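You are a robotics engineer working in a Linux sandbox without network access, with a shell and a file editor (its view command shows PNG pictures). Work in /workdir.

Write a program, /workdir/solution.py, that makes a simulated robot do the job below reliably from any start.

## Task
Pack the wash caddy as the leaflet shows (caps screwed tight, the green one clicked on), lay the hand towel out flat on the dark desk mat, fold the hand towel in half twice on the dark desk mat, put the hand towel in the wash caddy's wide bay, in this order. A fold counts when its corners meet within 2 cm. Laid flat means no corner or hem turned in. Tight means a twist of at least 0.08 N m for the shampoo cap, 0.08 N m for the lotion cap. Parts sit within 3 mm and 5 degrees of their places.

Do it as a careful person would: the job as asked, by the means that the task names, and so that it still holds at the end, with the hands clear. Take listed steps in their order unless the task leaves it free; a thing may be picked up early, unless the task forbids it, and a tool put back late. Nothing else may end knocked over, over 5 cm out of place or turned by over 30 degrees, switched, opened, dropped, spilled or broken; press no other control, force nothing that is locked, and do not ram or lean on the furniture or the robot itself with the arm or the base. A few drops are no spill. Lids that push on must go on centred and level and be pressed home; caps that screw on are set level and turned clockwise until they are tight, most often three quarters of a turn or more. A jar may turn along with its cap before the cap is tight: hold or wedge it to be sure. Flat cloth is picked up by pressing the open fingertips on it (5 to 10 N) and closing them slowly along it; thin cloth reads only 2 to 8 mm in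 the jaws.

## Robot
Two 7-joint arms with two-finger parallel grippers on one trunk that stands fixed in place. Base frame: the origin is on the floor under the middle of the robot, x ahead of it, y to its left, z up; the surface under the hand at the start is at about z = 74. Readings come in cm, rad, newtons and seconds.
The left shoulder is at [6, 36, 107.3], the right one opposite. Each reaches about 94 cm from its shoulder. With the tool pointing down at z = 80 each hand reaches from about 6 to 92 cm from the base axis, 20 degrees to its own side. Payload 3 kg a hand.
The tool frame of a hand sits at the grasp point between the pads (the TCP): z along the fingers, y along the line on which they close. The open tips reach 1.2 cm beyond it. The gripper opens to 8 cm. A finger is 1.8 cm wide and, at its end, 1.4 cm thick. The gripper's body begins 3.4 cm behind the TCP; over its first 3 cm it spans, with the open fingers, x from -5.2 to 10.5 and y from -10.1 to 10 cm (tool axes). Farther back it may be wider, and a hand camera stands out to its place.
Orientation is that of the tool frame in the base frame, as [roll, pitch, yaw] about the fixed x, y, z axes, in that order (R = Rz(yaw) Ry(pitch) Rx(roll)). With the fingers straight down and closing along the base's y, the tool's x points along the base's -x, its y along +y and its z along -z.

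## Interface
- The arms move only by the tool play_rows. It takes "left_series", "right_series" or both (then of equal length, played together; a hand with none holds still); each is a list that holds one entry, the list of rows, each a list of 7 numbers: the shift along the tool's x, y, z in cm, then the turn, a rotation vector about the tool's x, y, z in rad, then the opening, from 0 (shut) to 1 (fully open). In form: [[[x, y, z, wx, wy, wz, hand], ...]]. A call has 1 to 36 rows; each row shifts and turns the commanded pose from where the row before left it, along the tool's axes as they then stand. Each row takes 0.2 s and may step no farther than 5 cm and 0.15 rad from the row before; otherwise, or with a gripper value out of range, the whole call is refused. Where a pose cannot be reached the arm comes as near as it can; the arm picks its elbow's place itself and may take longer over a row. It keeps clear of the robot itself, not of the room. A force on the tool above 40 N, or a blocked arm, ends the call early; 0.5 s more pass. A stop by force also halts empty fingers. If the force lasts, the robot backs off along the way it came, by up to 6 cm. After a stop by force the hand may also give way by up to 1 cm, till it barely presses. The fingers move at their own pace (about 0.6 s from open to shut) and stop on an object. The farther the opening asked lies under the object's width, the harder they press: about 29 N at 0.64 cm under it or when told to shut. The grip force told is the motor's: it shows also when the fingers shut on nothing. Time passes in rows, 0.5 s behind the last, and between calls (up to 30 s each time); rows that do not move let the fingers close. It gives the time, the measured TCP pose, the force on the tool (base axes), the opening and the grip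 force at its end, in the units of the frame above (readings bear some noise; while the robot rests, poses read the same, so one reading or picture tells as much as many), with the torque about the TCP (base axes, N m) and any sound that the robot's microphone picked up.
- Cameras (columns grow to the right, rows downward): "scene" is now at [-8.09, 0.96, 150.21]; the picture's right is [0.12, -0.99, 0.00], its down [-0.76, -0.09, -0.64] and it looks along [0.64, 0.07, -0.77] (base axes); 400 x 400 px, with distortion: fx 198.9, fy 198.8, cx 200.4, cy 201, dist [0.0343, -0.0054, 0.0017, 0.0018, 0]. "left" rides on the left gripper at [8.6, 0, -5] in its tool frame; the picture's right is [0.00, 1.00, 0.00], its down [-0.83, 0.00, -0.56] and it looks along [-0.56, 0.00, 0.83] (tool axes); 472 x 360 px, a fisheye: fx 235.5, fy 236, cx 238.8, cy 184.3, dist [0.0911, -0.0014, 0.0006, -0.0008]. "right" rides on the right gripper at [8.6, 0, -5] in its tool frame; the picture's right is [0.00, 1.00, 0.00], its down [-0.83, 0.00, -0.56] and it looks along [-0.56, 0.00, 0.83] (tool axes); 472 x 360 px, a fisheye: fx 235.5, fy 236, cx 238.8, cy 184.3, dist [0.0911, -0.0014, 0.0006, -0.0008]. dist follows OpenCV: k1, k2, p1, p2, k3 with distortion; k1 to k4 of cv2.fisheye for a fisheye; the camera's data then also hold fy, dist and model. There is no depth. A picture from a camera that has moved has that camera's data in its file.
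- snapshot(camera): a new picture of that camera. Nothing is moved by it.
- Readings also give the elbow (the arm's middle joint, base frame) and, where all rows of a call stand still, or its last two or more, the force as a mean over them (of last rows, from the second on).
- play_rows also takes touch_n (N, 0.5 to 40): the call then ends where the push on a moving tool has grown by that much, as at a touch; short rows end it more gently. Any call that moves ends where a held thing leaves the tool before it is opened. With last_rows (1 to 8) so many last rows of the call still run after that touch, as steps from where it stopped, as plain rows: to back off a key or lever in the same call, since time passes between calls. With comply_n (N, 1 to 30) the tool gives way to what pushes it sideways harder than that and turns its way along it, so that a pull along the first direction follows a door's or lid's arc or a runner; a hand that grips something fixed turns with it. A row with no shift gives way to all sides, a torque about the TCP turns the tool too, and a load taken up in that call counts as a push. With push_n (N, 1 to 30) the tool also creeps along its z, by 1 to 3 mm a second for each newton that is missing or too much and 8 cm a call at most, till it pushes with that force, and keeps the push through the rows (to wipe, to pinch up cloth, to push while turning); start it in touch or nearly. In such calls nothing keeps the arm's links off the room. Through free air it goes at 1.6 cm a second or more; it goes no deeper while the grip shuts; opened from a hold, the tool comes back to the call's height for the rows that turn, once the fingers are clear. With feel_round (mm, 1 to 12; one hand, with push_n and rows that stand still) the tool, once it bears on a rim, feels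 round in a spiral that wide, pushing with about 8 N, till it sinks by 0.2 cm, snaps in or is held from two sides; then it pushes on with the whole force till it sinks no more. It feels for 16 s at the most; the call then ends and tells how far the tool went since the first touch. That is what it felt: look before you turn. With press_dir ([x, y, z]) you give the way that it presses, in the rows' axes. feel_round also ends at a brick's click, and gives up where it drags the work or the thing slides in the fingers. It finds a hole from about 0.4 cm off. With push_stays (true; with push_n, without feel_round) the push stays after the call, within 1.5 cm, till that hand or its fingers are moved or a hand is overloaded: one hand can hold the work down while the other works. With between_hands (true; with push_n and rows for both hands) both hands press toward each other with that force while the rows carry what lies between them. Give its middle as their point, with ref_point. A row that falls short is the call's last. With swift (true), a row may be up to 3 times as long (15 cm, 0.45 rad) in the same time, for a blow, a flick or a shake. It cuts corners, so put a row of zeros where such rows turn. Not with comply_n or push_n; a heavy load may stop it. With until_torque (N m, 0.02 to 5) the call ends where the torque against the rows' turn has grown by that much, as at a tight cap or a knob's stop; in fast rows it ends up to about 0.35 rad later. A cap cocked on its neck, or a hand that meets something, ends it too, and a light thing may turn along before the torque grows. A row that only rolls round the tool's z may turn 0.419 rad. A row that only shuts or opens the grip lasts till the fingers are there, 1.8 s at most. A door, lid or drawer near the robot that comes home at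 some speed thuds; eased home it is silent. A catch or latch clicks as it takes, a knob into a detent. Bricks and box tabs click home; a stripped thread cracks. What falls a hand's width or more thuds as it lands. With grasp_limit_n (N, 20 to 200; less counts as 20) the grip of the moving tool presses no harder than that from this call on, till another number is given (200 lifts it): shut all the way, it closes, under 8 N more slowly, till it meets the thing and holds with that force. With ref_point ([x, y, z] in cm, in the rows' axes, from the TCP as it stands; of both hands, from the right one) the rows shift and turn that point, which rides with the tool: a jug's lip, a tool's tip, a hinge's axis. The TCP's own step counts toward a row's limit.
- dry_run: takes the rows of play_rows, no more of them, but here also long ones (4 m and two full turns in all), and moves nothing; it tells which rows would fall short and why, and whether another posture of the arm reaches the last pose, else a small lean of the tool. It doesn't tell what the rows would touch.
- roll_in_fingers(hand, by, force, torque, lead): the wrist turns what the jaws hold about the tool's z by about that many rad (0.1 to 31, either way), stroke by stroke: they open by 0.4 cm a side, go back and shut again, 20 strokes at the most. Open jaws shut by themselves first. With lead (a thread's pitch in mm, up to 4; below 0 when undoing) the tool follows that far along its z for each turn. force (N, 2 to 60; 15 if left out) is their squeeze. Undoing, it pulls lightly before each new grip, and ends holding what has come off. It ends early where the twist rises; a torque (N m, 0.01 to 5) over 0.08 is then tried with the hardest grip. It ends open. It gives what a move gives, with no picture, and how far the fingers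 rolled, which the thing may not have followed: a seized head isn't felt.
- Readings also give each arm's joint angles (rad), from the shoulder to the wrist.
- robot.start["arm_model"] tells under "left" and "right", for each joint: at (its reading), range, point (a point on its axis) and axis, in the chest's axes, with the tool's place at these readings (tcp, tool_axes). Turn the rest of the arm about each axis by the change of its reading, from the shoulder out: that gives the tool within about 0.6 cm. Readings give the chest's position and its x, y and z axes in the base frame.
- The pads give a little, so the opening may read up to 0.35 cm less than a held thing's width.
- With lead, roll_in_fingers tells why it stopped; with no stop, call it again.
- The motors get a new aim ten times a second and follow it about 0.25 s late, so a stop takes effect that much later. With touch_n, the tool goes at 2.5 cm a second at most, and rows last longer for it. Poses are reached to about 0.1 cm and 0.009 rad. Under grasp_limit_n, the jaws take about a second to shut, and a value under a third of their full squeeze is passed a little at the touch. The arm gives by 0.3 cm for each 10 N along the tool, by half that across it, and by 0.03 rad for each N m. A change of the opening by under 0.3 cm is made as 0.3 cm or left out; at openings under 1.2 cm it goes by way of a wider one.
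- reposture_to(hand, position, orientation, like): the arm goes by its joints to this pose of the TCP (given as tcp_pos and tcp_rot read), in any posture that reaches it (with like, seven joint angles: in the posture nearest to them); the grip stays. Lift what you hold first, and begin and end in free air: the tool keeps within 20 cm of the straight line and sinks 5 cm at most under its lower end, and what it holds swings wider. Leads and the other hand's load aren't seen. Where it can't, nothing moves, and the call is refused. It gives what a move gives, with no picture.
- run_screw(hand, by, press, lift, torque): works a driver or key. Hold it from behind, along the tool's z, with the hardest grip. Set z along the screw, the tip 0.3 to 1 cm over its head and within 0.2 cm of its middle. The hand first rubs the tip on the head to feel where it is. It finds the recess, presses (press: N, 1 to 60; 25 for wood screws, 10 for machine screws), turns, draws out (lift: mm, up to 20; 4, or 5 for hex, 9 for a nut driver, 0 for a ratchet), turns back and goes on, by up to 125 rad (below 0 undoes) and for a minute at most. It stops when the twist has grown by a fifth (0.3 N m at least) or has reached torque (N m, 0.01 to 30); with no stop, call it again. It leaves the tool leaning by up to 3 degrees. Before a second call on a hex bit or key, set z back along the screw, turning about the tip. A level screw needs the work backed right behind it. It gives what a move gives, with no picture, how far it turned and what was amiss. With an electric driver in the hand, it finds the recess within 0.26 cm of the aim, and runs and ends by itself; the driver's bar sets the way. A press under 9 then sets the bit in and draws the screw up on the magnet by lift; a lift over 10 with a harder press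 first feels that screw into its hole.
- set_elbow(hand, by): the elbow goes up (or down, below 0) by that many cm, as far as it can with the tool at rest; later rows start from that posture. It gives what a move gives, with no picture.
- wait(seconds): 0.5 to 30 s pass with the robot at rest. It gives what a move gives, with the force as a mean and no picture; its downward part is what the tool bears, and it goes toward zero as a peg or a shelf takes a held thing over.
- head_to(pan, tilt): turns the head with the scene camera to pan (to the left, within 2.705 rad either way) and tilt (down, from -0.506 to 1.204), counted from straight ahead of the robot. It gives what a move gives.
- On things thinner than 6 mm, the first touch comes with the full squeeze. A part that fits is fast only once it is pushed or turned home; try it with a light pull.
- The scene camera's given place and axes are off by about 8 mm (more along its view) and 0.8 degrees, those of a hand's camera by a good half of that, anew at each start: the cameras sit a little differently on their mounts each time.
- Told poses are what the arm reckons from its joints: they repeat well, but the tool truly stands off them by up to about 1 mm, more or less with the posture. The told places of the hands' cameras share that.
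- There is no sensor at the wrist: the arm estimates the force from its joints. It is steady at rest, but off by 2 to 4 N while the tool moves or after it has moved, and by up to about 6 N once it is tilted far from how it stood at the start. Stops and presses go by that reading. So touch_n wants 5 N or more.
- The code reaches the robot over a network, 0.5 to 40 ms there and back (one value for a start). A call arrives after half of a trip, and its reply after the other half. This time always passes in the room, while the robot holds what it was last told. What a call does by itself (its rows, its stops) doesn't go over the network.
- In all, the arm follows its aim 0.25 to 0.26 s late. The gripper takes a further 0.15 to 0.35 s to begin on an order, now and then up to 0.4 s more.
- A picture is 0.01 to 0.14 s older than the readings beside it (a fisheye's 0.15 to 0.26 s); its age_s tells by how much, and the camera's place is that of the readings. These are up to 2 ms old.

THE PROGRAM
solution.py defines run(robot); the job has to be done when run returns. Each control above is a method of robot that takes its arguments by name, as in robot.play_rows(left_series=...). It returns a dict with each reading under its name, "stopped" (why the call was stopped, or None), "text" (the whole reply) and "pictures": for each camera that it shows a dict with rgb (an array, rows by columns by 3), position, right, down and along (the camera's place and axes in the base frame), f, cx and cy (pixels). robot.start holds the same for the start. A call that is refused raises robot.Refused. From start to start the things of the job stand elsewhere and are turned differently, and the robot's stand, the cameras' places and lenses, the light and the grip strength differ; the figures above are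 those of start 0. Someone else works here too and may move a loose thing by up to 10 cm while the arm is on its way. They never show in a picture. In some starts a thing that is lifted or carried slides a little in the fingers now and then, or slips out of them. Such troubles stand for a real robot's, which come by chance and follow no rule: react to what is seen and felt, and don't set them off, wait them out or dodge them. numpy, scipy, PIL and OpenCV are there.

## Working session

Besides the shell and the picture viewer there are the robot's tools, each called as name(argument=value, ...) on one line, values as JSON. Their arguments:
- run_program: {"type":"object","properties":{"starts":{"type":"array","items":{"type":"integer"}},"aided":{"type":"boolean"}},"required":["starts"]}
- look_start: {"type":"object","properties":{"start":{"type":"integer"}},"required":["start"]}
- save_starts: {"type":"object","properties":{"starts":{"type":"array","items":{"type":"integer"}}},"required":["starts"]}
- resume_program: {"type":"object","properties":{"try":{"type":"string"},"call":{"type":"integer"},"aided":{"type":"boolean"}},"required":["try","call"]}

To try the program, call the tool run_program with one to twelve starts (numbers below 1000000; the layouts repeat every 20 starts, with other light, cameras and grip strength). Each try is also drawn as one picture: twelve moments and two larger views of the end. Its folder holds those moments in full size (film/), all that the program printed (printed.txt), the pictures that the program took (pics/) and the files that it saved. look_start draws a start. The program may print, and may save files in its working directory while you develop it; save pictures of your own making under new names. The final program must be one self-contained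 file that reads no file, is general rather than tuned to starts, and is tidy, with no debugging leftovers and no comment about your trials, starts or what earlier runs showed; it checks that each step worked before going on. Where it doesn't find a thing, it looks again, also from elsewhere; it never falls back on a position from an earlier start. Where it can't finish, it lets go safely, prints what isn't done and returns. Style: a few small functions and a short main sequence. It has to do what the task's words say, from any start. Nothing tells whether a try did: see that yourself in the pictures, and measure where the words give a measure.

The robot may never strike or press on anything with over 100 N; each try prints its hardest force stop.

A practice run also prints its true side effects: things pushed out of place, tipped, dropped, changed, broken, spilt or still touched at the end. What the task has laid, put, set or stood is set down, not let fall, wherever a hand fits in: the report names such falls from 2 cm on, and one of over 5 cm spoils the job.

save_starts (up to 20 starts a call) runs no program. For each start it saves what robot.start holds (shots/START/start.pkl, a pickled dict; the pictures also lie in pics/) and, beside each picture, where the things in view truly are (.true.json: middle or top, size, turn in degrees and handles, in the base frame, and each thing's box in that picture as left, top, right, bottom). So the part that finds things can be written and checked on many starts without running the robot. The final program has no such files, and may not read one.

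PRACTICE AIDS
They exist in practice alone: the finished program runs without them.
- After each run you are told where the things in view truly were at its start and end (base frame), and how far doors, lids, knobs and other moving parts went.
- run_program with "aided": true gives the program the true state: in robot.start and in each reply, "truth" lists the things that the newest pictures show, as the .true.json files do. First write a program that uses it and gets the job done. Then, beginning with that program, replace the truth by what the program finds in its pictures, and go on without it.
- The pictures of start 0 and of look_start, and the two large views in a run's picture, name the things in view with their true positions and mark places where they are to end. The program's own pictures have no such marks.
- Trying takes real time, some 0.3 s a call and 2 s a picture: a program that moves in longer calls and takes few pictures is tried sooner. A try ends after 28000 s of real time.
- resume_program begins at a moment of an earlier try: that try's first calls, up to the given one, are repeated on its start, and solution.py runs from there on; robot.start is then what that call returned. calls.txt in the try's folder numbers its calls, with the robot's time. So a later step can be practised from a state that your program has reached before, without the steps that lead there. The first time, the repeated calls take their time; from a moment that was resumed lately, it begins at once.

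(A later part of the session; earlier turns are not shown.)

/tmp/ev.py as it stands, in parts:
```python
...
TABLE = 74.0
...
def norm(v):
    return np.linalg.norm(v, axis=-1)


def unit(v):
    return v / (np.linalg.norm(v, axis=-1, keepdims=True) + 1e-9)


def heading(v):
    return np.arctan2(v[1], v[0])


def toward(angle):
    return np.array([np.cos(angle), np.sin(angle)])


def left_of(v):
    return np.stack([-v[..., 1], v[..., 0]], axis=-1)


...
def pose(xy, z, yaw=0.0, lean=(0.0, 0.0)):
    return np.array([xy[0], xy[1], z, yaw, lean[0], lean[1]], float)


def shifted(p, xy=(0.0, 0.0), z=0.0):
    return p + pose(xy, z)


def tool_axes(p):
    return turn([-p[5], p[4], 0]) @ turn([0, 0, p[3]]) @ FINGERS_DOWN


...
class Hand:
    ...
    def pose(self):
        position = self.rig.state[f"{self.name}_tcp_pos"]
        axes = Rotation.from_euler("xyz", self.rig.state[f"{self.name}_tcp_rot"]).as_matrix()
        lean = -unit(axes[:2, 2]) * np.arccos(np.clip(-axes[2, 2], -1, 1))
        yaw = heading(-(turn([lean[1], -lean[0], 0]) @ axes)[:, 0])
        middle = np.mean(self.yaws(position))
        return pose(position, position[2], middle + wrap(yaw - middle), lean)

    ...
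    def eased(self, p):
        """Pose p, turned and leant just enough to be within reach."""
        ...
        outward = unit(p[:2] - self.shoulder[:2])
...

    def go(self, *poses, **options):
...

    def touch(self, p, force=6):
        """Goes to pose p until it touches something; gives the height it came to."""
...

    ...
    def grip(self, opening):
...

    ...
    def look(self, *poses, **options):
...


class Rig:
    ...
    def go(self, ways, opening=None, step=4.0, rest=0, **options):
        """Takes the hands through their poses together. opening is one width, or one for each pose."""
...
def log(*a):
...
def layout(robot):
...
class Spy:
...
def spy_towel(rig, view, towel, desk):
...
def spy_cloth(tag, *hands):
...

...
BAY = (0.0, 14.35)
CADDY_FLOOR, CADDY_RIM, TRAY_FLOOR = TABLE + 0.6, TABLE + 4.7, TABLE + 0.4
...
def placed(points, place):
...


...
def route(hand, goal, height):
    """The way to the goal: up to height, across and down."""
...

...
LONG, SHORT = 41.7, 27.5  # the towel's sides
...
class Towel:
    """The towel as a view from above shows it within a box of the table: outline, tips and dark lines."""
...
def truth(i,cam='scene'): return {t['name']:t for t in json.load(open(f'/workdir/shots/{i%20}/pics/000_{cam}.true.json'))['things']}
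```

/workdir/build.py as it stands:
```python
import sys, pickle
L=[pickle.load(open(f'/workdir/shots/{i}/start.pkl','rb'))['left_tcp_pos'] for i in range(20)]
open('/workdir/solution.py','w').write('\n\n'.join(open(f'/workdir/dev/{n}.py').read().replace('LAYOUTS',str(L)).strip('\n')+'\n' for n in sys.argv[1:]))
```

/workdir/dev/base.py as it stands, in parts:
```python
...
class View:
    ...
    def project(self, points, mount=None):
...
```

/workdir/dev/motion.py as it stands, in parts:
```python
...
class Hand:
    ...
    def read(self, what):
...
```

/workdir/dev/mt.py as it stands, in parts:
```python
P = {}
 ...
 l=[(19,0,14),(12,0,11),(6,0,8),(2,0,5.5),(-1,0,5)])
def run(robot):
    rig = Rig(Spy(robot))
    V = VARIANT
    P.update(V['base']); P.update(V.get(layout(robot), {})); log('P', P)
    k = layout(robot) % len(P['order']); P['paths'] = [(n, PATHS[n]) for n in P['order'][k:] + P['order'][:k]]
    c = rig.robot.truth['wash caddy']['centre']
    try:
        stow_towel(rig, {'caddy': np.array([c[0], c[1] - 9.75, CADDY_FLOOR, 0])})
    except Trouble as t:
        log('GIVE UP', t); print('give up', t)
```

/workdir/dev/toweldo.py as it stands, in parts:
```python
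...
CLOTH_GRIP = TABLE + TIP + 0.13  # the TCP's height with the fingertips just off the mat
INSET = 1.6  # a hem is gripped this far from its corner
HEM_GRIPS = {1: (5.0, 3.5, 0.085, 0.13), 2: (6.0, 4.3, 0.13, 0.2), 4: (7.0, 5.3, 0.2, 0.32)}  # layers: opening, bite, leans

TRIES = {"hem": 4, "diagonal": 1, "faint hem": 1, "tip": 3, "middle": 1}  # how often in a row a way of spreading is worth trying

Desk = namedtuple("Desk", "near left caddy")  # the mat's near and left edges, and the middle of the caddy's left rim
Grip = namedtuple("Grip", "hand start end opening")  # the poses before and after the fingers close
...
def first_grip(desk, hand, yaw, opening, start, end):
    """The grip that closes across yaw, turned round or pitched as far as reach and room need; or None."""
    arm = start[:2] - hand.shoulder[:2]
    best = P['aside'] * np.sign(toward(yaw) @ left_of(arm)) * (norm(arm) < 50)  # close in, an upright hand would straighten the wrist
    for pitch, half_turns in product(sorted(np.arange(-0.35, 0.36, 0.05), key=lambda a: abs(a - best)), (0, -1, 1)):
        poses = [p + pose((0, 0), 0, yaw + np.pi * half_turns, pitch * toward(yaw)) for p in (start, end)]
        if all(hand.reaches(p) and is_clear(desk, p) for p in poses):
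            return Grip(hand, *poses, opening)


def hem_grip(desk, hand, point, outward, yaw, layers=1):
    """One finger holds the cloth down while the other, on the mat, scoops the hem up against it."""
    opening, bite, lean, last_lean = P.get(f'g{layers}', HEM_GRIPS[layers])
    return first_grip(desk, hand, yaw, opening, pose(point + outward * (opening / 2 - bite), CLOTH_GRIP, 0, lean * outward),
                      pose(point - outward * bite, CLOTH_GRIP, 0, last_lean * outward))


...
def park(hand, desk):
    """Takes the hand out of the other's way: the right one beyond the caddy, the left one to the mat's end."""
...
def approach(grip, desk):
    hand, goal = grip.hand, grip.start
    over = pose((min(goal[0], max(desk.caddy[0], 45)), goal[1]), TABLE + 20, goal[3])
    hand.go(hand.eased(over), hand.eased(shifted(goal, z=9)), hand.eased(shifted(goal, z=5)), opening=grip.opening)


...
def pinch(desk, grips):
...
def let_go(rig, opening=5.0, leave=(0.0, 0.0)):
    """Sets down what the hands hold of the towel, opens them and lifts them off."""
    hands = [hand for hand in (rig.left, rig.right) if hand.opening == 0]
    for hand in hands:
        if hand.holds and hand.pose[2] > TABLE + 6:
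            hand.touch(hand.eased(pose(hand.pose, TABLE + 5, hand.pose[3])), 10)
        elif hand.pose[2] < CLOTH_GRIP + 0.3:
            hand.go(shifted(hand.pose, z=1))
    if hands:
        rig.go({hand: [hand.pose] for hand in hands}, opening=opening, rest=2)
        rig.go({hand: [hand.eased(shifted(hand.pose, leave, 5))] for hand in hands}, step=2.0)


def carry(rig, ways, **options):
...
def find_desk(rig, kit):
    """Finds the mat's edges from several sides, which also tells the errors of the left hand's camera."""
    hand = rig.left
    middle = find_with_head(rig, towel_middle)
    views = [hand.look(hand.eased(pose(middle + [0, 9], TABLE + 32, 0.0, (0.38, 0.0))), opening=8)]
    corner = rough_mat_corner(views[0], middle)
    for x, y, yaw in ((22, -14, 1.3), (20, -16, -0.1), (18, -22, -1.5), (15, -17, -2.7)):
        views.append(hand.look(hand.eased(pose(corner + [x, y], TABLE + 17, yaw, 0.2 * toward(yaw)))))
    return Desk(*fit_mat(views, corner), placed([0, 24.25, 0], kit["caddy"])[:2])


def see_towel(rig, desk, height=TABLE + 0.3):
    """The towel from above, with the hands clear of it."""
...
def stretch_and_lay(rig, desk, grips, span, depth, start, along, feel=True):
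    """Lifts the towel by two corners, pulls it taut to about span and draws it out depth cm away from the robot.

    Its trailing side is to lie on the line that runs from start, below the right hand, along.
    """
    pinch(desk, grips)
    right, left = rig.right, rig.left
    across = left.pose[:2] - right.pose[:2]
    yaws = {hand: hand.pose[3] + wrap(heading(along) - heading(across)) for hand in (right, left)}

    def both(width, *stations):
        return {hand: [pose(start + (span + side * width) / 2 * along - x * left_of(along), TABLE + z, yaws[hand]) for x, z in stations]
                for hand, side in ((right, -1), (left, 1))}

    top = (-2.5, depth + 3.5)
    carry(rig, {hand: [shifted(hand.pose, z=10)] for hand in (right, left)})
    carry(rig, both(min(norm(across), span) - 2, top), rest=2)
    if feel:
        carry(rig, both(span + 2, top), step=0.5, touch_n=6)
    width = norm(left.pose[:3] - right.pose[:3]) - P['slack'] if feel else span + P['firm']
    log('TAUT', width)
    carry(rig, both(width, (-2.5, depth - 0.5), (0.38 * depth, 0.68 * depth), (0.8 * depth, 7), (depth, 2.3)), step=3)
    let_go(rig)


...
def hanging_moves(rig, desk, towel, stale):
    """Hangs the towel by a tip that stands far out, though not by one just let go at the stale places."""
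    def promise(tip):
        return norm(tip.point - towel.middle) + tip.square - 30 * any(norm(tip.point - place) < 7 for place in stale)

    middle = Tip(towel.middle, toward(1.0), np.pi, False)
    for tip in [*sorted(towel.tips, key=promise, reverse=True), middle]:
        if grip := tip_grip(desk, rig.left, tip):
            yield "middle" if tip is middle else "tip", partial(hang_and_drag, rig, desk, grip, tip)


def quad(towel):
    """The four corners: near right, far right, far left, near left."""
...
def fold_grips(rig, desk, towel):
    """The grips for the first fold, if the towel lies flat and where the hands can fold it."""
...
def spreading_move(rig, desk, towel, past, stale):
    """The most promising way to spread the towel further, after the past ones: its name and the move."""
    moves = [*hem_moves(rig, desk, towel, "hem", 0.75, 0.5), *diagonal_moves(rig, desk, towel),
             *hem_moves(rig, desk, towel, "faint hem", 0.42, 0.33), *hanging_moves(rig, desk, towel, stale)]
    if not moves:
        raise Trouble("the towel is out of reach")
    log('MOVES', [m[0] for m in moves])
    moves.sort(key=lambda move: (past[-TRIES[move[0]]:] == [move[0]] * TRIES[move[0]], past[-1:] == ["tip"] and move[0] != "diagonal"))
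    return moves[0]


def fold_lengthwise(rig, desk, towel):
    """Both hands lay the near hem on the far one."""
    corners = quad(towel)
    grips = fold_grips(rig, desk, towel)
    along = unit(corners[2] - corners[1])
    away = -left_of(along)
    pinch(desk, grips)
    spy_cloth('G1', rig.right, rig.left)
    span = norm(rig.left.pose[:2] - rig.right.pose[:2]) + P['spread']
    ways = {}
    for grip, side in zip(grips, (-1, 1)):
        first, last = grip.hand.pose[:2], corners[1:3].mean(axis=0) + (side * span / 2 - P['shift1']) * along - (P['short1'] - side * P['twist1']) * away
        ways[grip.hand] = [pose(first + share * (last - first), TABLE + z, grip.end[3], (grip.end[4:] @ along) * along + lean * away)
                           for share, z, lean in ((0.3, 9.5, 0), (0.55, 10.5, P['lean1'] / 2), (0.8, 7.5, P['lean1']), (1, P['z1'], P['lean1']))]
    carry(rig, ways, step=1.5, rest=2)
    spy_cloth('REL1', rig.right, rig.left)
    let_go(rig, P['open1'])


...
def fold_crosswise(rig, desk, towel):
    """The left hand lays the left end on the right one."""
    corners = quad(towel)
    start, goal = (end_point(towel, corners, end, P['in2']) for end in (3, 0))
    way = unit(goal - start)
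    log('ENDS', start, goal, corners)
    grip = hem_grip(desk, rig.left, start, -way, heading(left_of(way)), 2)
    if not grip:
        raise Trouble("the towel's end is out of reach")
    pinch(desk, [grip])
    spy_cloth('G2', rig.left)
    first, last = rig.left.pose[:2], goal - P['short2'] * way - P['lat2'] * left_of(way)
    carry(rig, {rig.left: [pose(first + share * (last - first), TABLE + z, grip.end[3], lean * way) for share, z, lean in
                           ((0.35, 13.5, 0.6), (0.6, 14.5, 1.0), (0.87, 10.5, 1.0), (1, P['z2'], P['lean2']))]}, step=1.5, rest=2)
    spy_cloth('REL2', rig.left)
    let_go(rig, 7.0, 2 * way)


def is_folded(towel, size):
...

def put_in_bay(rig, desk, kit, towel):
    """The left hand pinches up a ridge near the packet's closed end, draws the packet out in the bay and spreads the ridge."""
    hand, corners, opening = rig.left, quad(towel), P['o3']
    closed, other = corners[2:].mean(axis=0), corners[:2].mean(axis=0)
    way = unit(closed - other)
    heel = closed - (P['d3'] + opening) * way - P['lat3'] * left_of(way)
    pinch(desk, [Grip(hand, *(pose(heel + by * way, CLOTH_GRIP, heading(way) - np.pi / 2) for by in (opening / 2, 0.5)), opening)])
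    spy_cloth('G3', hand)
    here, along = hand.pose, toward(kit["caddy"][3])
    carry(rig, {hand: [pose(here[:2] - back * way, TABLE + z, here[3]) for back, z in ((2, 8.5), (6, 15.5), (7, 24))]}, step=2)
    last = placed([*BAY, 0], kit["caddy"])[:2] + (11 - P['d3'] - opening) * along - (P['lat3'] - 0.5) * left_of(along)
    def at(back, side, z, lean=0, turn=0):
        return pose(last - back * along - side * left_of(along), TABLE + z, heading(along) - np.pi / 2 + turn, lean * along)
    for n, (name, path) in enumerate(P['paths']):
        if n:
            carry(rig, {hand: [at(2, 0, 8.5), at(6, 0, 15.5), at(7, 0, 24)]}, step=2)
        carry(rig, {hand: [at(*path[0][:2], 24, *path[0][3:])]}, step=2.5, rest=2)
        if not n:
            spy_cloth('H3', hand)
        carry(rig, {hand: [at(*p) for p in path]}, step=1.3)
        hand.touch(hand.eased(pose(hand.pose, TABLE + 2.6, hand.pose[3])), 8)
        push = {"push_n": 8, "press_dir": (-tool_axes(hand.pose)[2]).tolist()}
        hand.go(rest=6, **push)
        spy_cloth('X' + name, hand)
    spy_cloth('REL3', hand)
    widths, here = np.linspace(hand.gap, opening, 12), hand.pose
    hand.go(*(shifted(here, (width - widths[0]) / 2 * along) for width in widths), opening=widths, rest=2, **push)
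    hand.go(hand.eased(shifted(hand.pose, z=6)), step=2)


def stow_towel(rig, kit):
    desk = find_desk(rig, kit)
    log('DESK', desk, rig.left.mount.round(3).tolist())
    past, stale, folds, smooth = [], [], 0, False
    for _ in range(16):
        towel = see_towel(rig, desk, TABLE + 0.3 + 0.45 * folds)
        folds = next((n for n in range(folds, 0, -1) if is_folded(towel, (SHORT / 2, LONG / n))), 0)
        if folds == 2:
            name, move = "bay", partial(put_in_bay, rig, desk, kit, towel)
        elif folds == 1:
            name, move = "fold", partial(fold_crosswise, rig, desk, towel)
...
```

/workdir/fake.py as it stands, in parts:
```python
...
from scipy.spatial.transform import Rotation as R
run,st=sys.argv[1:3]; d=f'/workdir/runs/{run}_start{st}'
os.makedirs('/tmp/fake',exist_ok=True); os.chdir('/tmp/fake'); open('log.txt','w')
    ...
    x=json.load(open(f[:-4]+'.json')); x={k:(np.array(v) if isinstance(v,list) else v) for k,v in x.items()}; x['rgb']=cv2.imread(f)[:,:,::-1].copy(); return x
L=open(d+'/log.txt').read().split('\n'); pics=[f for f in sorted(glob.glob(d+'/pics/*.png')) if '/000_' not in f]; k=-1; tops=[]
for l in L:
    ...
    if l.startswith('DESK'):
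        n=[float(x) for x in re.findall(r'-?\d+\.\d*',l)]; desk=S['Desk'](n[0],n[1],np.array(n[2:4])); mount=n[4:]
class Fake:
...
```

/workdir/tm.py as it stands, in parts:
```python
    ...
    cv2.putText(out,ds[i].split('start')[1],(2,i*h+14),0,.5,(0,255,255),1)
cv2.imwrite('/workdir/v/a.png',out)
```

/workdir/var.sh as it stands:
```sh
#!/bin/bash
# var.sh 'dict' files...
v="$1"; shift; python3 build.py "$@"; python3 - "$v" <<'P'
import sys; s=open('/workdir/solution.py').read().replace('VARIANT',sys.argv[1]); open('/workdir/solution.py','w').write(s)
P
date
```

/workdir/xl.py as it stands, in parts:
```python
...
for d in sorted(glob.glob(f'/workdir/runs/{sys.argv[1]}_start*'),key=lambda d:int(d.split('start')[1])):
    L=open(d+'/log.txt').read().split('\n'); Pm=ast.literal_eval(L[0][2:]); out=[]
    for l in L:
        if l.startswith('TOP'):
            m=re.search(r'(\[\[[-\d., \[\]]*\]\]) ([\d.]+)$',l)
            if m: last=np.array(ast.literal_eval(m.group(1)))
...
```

```bash
cd /workdir; cat > zc.py <<'E'
# zoomed crops of the corner stack: zc.py RUN back starts...   (back: which TOP from the end)
import sys,re,glob,json,ast,cv2,numpy as np
S={}; exec(open('/workdir/dev/base.py').read(),S)
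def load(f):
    x=json.load(open(f[:-4]+'.json')); x={k:(np.array(v) if isinstance(v,list) else v) for k,v in x.items()}; x['rgb']=cv2.imread(f)[:,:,::-1].copy(); return x
run=sys.argv[1]; out=[]
for st in sys.argv[3:]:
    d=f'/workdir/runs/{run}_start{st}'
    L=open(d+'/log.txt').read().split('\n'); pics=[f for f in sorted(glob.glob(d+'/pics/*.png')) if '/000_' not in f]; k=-1; tops=[]
    for l in L:
        if ' snap ' in l: k+=1
        if l.startswith('TOP'): tops.append((pics[k],np.array(ast.literal_eval(re.search(r'(\[\[[-\d., \[\]]*\]\]) ([\d.]+)$',l).group(1)))))
        if l.startswith('DESK'): mount=np.array([float(x) for x in re.findall(r'-?\d+\.\d*',l)][4:])
    f,C=tops[-int(sys.argv[2])]; v=S['View'](load(f),mount); p=v.project(C); c=p.mean(0).astype(int); r=40
    im=cv2.copyMakeBorder(cv2.imread(f),r,r,r,r,0)[c[1]:c[1]+2*r,c[0]:c[0]+2*r]; im=cv2.resize(im,None,fx=4,fy=4,interpolation=cv2.INTER_CUBIC)
    for q in p: cv2.circle(im,tuple(((q-c+r+.5)*4).astype(int).tolist()),2,(255,255,0),-1)
    cv2.putText(im,st,(4,16),0,.6,(0,255,255),1); out.append(im)
while len(out)%4: out.append(out[0]*0)
cv2.imwrite('/workdir/v/a.png',np.vstack([np.hstack(out[i:i+4]) for i in range(0,len(out),4)]))
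E
python3 zc.py 025 1 1 2 3 4 7 8 9 13 18 19
```

```text
(no output)
```

View /workdir/v/a.png

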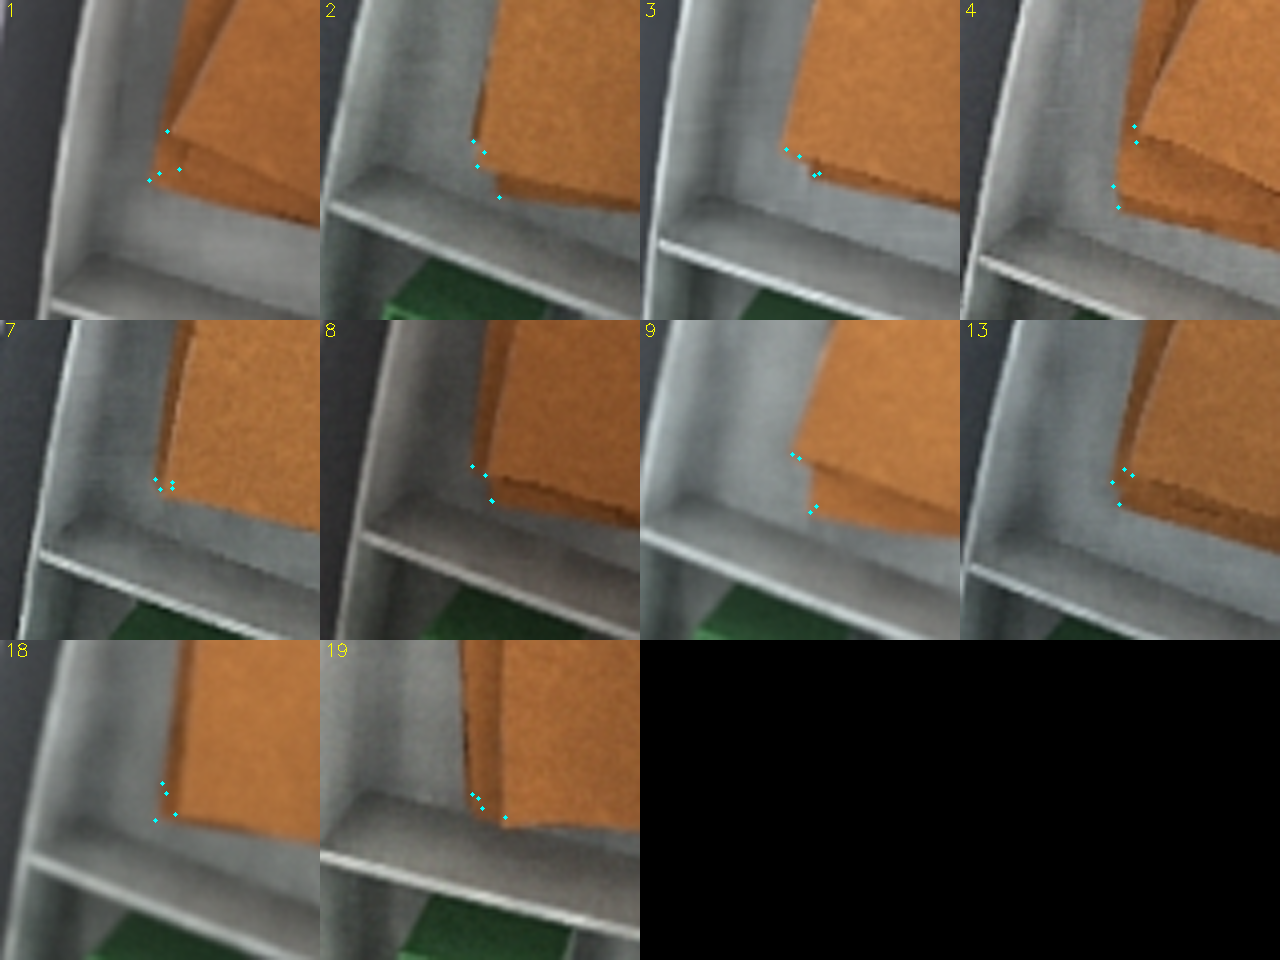

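```bash
cd /workdir; cp dev/toweldo.py dev/toweldo_025.py; python3 - <<'E'
s=open('dev/toweldo.py').read()
def rep(a,b,n=1):
    global s
    assert s.count(a)>=1,a
    s=s.replace(a,b)
rep('''TRIES = {"hem": 4, "diagonal": 1, "faint hem": 1, "tip": 3, "middle": 1}  # how often in a row a way of spreading is worth trying
''','''TRIES = {"hem": 4, "diagonal": 1, "faint hem": 1, "hang": 2}  # how often a way of spreading is tried before the towel is hung anew
''')
rep("P['aside'] * np.sign","0.2 * np.sign")
rep("P.get(f'g{layers}', HEM_GRIPS[layers])","HEM_GRIPS[layers]")
rep(", 4: (7.0, 5.3, 0.2, 0.32)}","}")
rep('''    over = pose((min(goal[0], max(desk.caddy[0], 45)), goal[1]), TABLE + 20, goal[3])
''','''    y = min(goal[1], desk.caddy[1] + 12) if hand.name == "right" else goal[1]  # low down, the right hand keeps under the left elbow
    over = pose((min(goal[0], max(desk.caddy[0], 45)), y), TABLE + 18, goal[3])
''')
rep('''    """Sets down what the hands hold of the towel, opens them and lifts them off."""
    hands = [hand for hand in (rig.left, rig.right) if hand.opening == 0]
    for hand in hands:
        if hand.holds and hand.pose[2] > TABLE + 6:
            hand.touch(hand.eased(pose(hand.pose, TABLE + 5, hand.pose[3])), 10)
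        elif hand.pose[2] < CLOTH_GRIP + 0.3:
            hand.go(shifted(hand.pose, z=1))
    if hands:
        rig.go({hand: [hand.pose] for hand in hands}, opening=opening, rest=2)
        rig.go({hand: [hand.eased(shifted(hand.pose, leave, 5))] for hand in hands}, step=2.0)
''','''    """Opens the shut hands and lifts them off the towel."""
    hands = [hand for hand in (rig.left, rig.right) if hand.opening == 0]
    if hands:
        rig.go({hand: [hand.pose] for hand in hands}, opening=opening, rest=2)
        rig.go({hand: [hand.eased(shifted(hand.pose, leave, 5))] for hand in hands}, step=2.0)


def set_down(rig, desk):
    """After a mishap: lays what the hands still hold of the towel on the mat and frees them."""
    hands = [hand for hand in (rig.left, rig.right) if hand.holds and hand.pose[2] > TABLE + 5]
    with suppress(Trouble):
        if len(hands) == 1 and hands[0].pose[1] < desk.caddy[1] + 10:
            hands[0].go(*route(hands[0], pose((desk.near + 22, desk.caddy[1] + 25), TABLE + 24, hands[0].pose[3]), 0)[:2])
        if hands:
            rig.go({hand: [hand.eased(pose(hand.pose[:2] + [3, 0], TABLE + 5, hand.pose[3]))] for hand in hands}, step=2.0)
    for hand in (rig.left, rig.right):
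        if hand.pose[2] < TABLE + 2:
            hand.go(shifted(hand.pose, z=1))
    let_go(rig)
''')
rep('''    hand = rig.left
    park(rig.right, desk)
    low''','''    hand = rig.left
    try:
        park(rig.right, desk)
    except Trouble:
        park(hand, desk)
        park(rig.right, desk)
    low''')
rep("- P['slack'] if feel else span + P['firm']","- 0.4 if feel else span + 1.7")
rep('''yield "middle" if tip is middle else "tip", partial''','''yield "hang", partial''')
rep('''    moves.sort(key=lambda move: (past[-TRIES[move[0]]:] == [move[0]] * TRIES[move[0]], past[-1:] == ["tip"] and move[0] != "diagonal"))
    return moves[0]
''','''    return min(moves, key=lambda move: (past.count(move[0]) >= TRIES[move[0]], past == ["hang"] and move[0] != "diagonal"))
''')
rep('''    span = norm(rig.left.pose[:2] - rig.right.pose[:2]) + P['spread']
''','''    span = norm(rig.left.pose[:2] - rig.right.pose[:2])
''')
rep('''(grip.end[4:] @ along) * along + lean * away)
                           for share, z, lean in ((0.3, 9.5, 0), (0.55, 10.5, P['lean1'] / 2), (0.8, 7.5, P['lean1']), (1, P['z1'], P['lean1']))]''',
'''(grip.end[4:] @ along) * along)
                           for share, z in ((0.3, 9.5), (0.55, 10.5), (0.8, 7.5), (1, 3.0))]''')
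rep("let_go(rig, P['open1'])","let_go(rig)")
rep("(1, P['z2'], P['lean2'])","(1, 5.0, 0.55)")
i=s.index('def put_in_bay')
s=s[:i]+'''def put_in_bay(rig, desk, kit, towel):
    """The left hand pinches up a ridge near the packet's closed end, draws the packet in over the bay's rim and spreads the ridge."""
    hand, corners = rig.left, quad(towel)
    closed, other = corners[2:].mean(axis=0), corners[:2].mean(axis=0)
    way, along = unit(closed - other), toward(kit["caddy"][3])
    heel = closed - (8 + P['d3']) * way - P['lat3'] * left_of(way)
    pinch(desk, [Grip(hand, *(pose(heel + by * way, CLOTH_GRIP, heading(way) - np.pi / 2) for by in (4.0, 0.5)), 8.0)])
    spy_cloth('G3', hand)
    here = hand.pose
    last = placed([*BAY, 0], kit["caddy"])[:2] + (3 - P['d3']) * along - P['y3'] * left_of(along)
    last = hand.eased(pose(last + 3 * along, TABLE + 3.5, heading(along) - np.pi / 2)) - pose(3 * along, 0)
    carry(rig, {hand: [pose(here[:2] - back * way, TABLE + z, here[3]) for back, z in ((2, 8.5), (6, 15.5), (7, 24))]}, step=2)
    comb = [pose(last[:2] - back * along, TABLE + z, last[3], last[4:] * (back < 9)) for back, z in ((16.5, 24), (16.5, 14), (12, 11), (6, 9), (0, 6.5))]
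    carry(rig, {hand: comb[:1]}, step=2.5, rest=2)
    spy_cloth('H3', hand)
    carry(rig, {hand: comb[1:]}, step=1.3)
    hand.touch(shifted(last, z=-0.9), 8)
    push = {"push_n": 8, "press_dir": (-tool_axes(last)[2]).tolist()}
    hand.go(rest=6, **push)
    spy_cloth('Xb', hand)
    spy_cloth('REL3', hand)
    widths, here = np.linspace(hand.gap, 8, 12), hand.pose
    hand.go(*(shifted(here, (width - widths[0]) / 2 * along) for width in widths), opening=widths, rest=2, **push)
    hand.go(hand.eased(shifted(hand.pose, -1.0 * along, 6)), step=2)


def corner_looks(hand, corner, way, tag):
    """Pictures of the corner stack, for development."""
    for yaw, lean, dz, back in ((way, 0.59, 13, 0), (way, 0.0, 12, 0), (way + 1.2, 0.0, 12, 0)):
        p = pose((0, 0), 0, yaw, lean * toward(yaw))
        axes = tool_axes(p)
        p[:3] = np.r_[corner, TABLE + 2] - axes @ (np.array([8.6, 0, -5]) + (dz + 9) * np.array([-0.56, 0, 0.83]))
        p[2] = max(p[2], TABLE + 14)
        with suppress(Trouble):
            hand.look(*route(hand, p, 0), opening=8)
            log('CLOOK', tag, hand.rig.robot.truth.get('hand towel', {}).get('own_corners'))


def stow_towel(rig, kit):
    desk = find_desk(rig, kit)
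    log('DESK', desk, rig.left.mount.round(3).tolist())
    past, stale, folds, smooth = [], [], 0, False
    for _ in range(18):
        towel = see_towel(rig, desk, TABLE + 0.3 + 0.45 * folds)
        folds = next((n for n in range(folds, 0, -1) if is_folded(towel, (SHORT / 2, LONG / n))), 0)
        if folds == 2:
            corner_looks(rig.left, quad(towel)[1], -1.57, 'mat')
            name, move = "bay", partial(put_in_bay, rig, desk, kit, towel)
        elif folds == 1:
            name, move = "fold", partial(fold_crosswise, rig, desk, towel)
        elif smooth and fold_grips(rig, desk, towel):
            name, move = "fold", partial(fold_lengthwise, rig, desk, towel)
        else:
            name, move = spreading_move(rig, desk, towel, past, stale)
        log('MOVE', name)
        past = [*past, name] if name in ("hem", "diagonal", "faint hem") else [name]
        try:
            move()
            folds, smooth = folds + (name == "fold"), name == "hem" and towel.spread > 0.93
            if name == "bay":
                break
        except Trouble as trouble:
            print(trouble); log('TROUBLE', trouble)
            set_down(rig, desk)
            smooth = False
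        stale = [hand.pose[:2] for hand in (rig.left, rig.right)]
    bay = placed([*BAY, 0], kit["caddy"])[:2]
    view = rig.left.look(*route(rig.left, pose(bay, TABLE + 22, -1.2, 0.3 * toward(-1.2)), 0), opening=8)
    towel = Towel(view, bay - 18, bay + 18, TABLE + 2)
    spy_towel(rig, view, towel, desk)
    is_folded(towel, (SHORT / 2, LONG / 2))
    corner_looks(rig.left, quad(towel)[0], -1.9, 'bay')
'''
open('dev/toweldo.py','w').write(s)
open('dev/mt.py','w').write('''P = {}
def run(robot):
    rig = Rig(Spy(robot))
    V = VARIANT
    P.update(V['base']); P.update(V.get(layout(robot), {})); log('P', P)
    c = rig.robot.truth['wash caddy']['centre']
    try:
        stow_towel(rig, {'caddy': np.array([c[0], c[1] - 9.75, CADDY_FLOOR, 0])})
    except Trouble as t:
        log('GIVE UP', t); print('give up', t)
''')
E
grep -n "P\[" dev/toweldo.py | cut -c1-200
```

```text
293:        first, last = grip.hand.pose[:2], corners[1:3].mean(axis=0) + (side * span / 2 - P['shift1']) * along - (P['short1'] - side * P['twist1']) * away
311:    start, goal = (end_point(towel, corners, end, P['in2']) for end in (3, 0))
319:    first, last = rig.left.pose[:2], goal - P['short2'] * way - P['lat2'] * left_of(way)
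336:    heel = closed - (8 + P['d3']) * way - P['lat3'] * left_of(way)
340:    last = placed([*BAY, 0], kit["caddy"])[:2] + (3 - P['d3']) * along - P['y3'] * left_of(along)
```

```bash
cd /workdir; python3 - <<'E'
s=open('dev/toweldo.py').read()
s=s.replace("for yaw, lean, dz, back in ((way, 0.59, 13, 0), (way, 0.0, 12, 0), (way + 1.2, 0.0, 12, 0)):","for yaw, lean, dz in ((-1.2, 0.59, 14), (0.5, 0.1, 12)):")
s=s.replace("def corner_looks(hand, corner, way, tag):","def corner_looks(hand, corner, tag):")
s=s.replace("            corner_looks(rig.left, quad(towel)[1], -1.57, 'mat')\n","")
s=s.replace("corner_looks(rig.left, quad(towel)[0], -1.9, 'bay')","corner_looks(rig.left, bay - [10.5, 7.5], 'bay')")
open('dev/toweldo.py','w').write(s)
E
./var.sh "{'base':dict(shift1=.8,short1=3.45,twist1=-.25,in2=9.3,short2=3.4,lat2=-.1,d3=2.5,lat3=2.6,y3=2.0)}" base dbg kitsee kitdo towelsee toweldo mt; for s in 6 19 9 1; do python3 fake.py 025 $s 2>&1 | tail -3; grep -E '^(G3|H3|REL3)' /tmp/fake/log.txt; done
```

```text
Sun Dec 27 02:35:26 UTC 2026
6 hang diagonal hem hem fold fold bay
G3 [[56.44, 10.06, 76.33, -0.22, -0.0, -0.0]]
H3 [[27.5, -24.4, 98.0, -1.57, -0.0, -0.0]]
REL3 [[44.0, -24.4, 76.6, -1.57, -0.0, -0.0]]
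19 hang diagonal hem hem fold fold bay
G3 [[68.44, 10.83, 76.33, 0.08, 0.0, -0.0]]
H3 [[42.5, -24.4, 98.0, -1.57, 0.0, 0.0]]
REL3 [[59.0, -24.4, 76.6, -1.57, -0.17, 0.18]]
9 hang diagonal hem hem fold fold bay
G3 [[53.98, 24.99, 76.33, 0.04, 0.0, -0.0]]
H3 [[27.5, -9.4, 98.0, -1.57, 0.0, -0.0]]
REL3 [[44.0, -9.4, 76.6, -1.57, 0.0, 0.0]]
1 hang diagonal hem hem fold fold bay
G3 [[69.38, 14.83, 76.33, 0.04, -0.0, 0.0]]
H3 [[42.5, -19.4, 98.0, -1.57, -0.0, 0.0]]
REL3 [[59.0, -19.4, 76.6, -1.57, -0.04, 0.04]]
```

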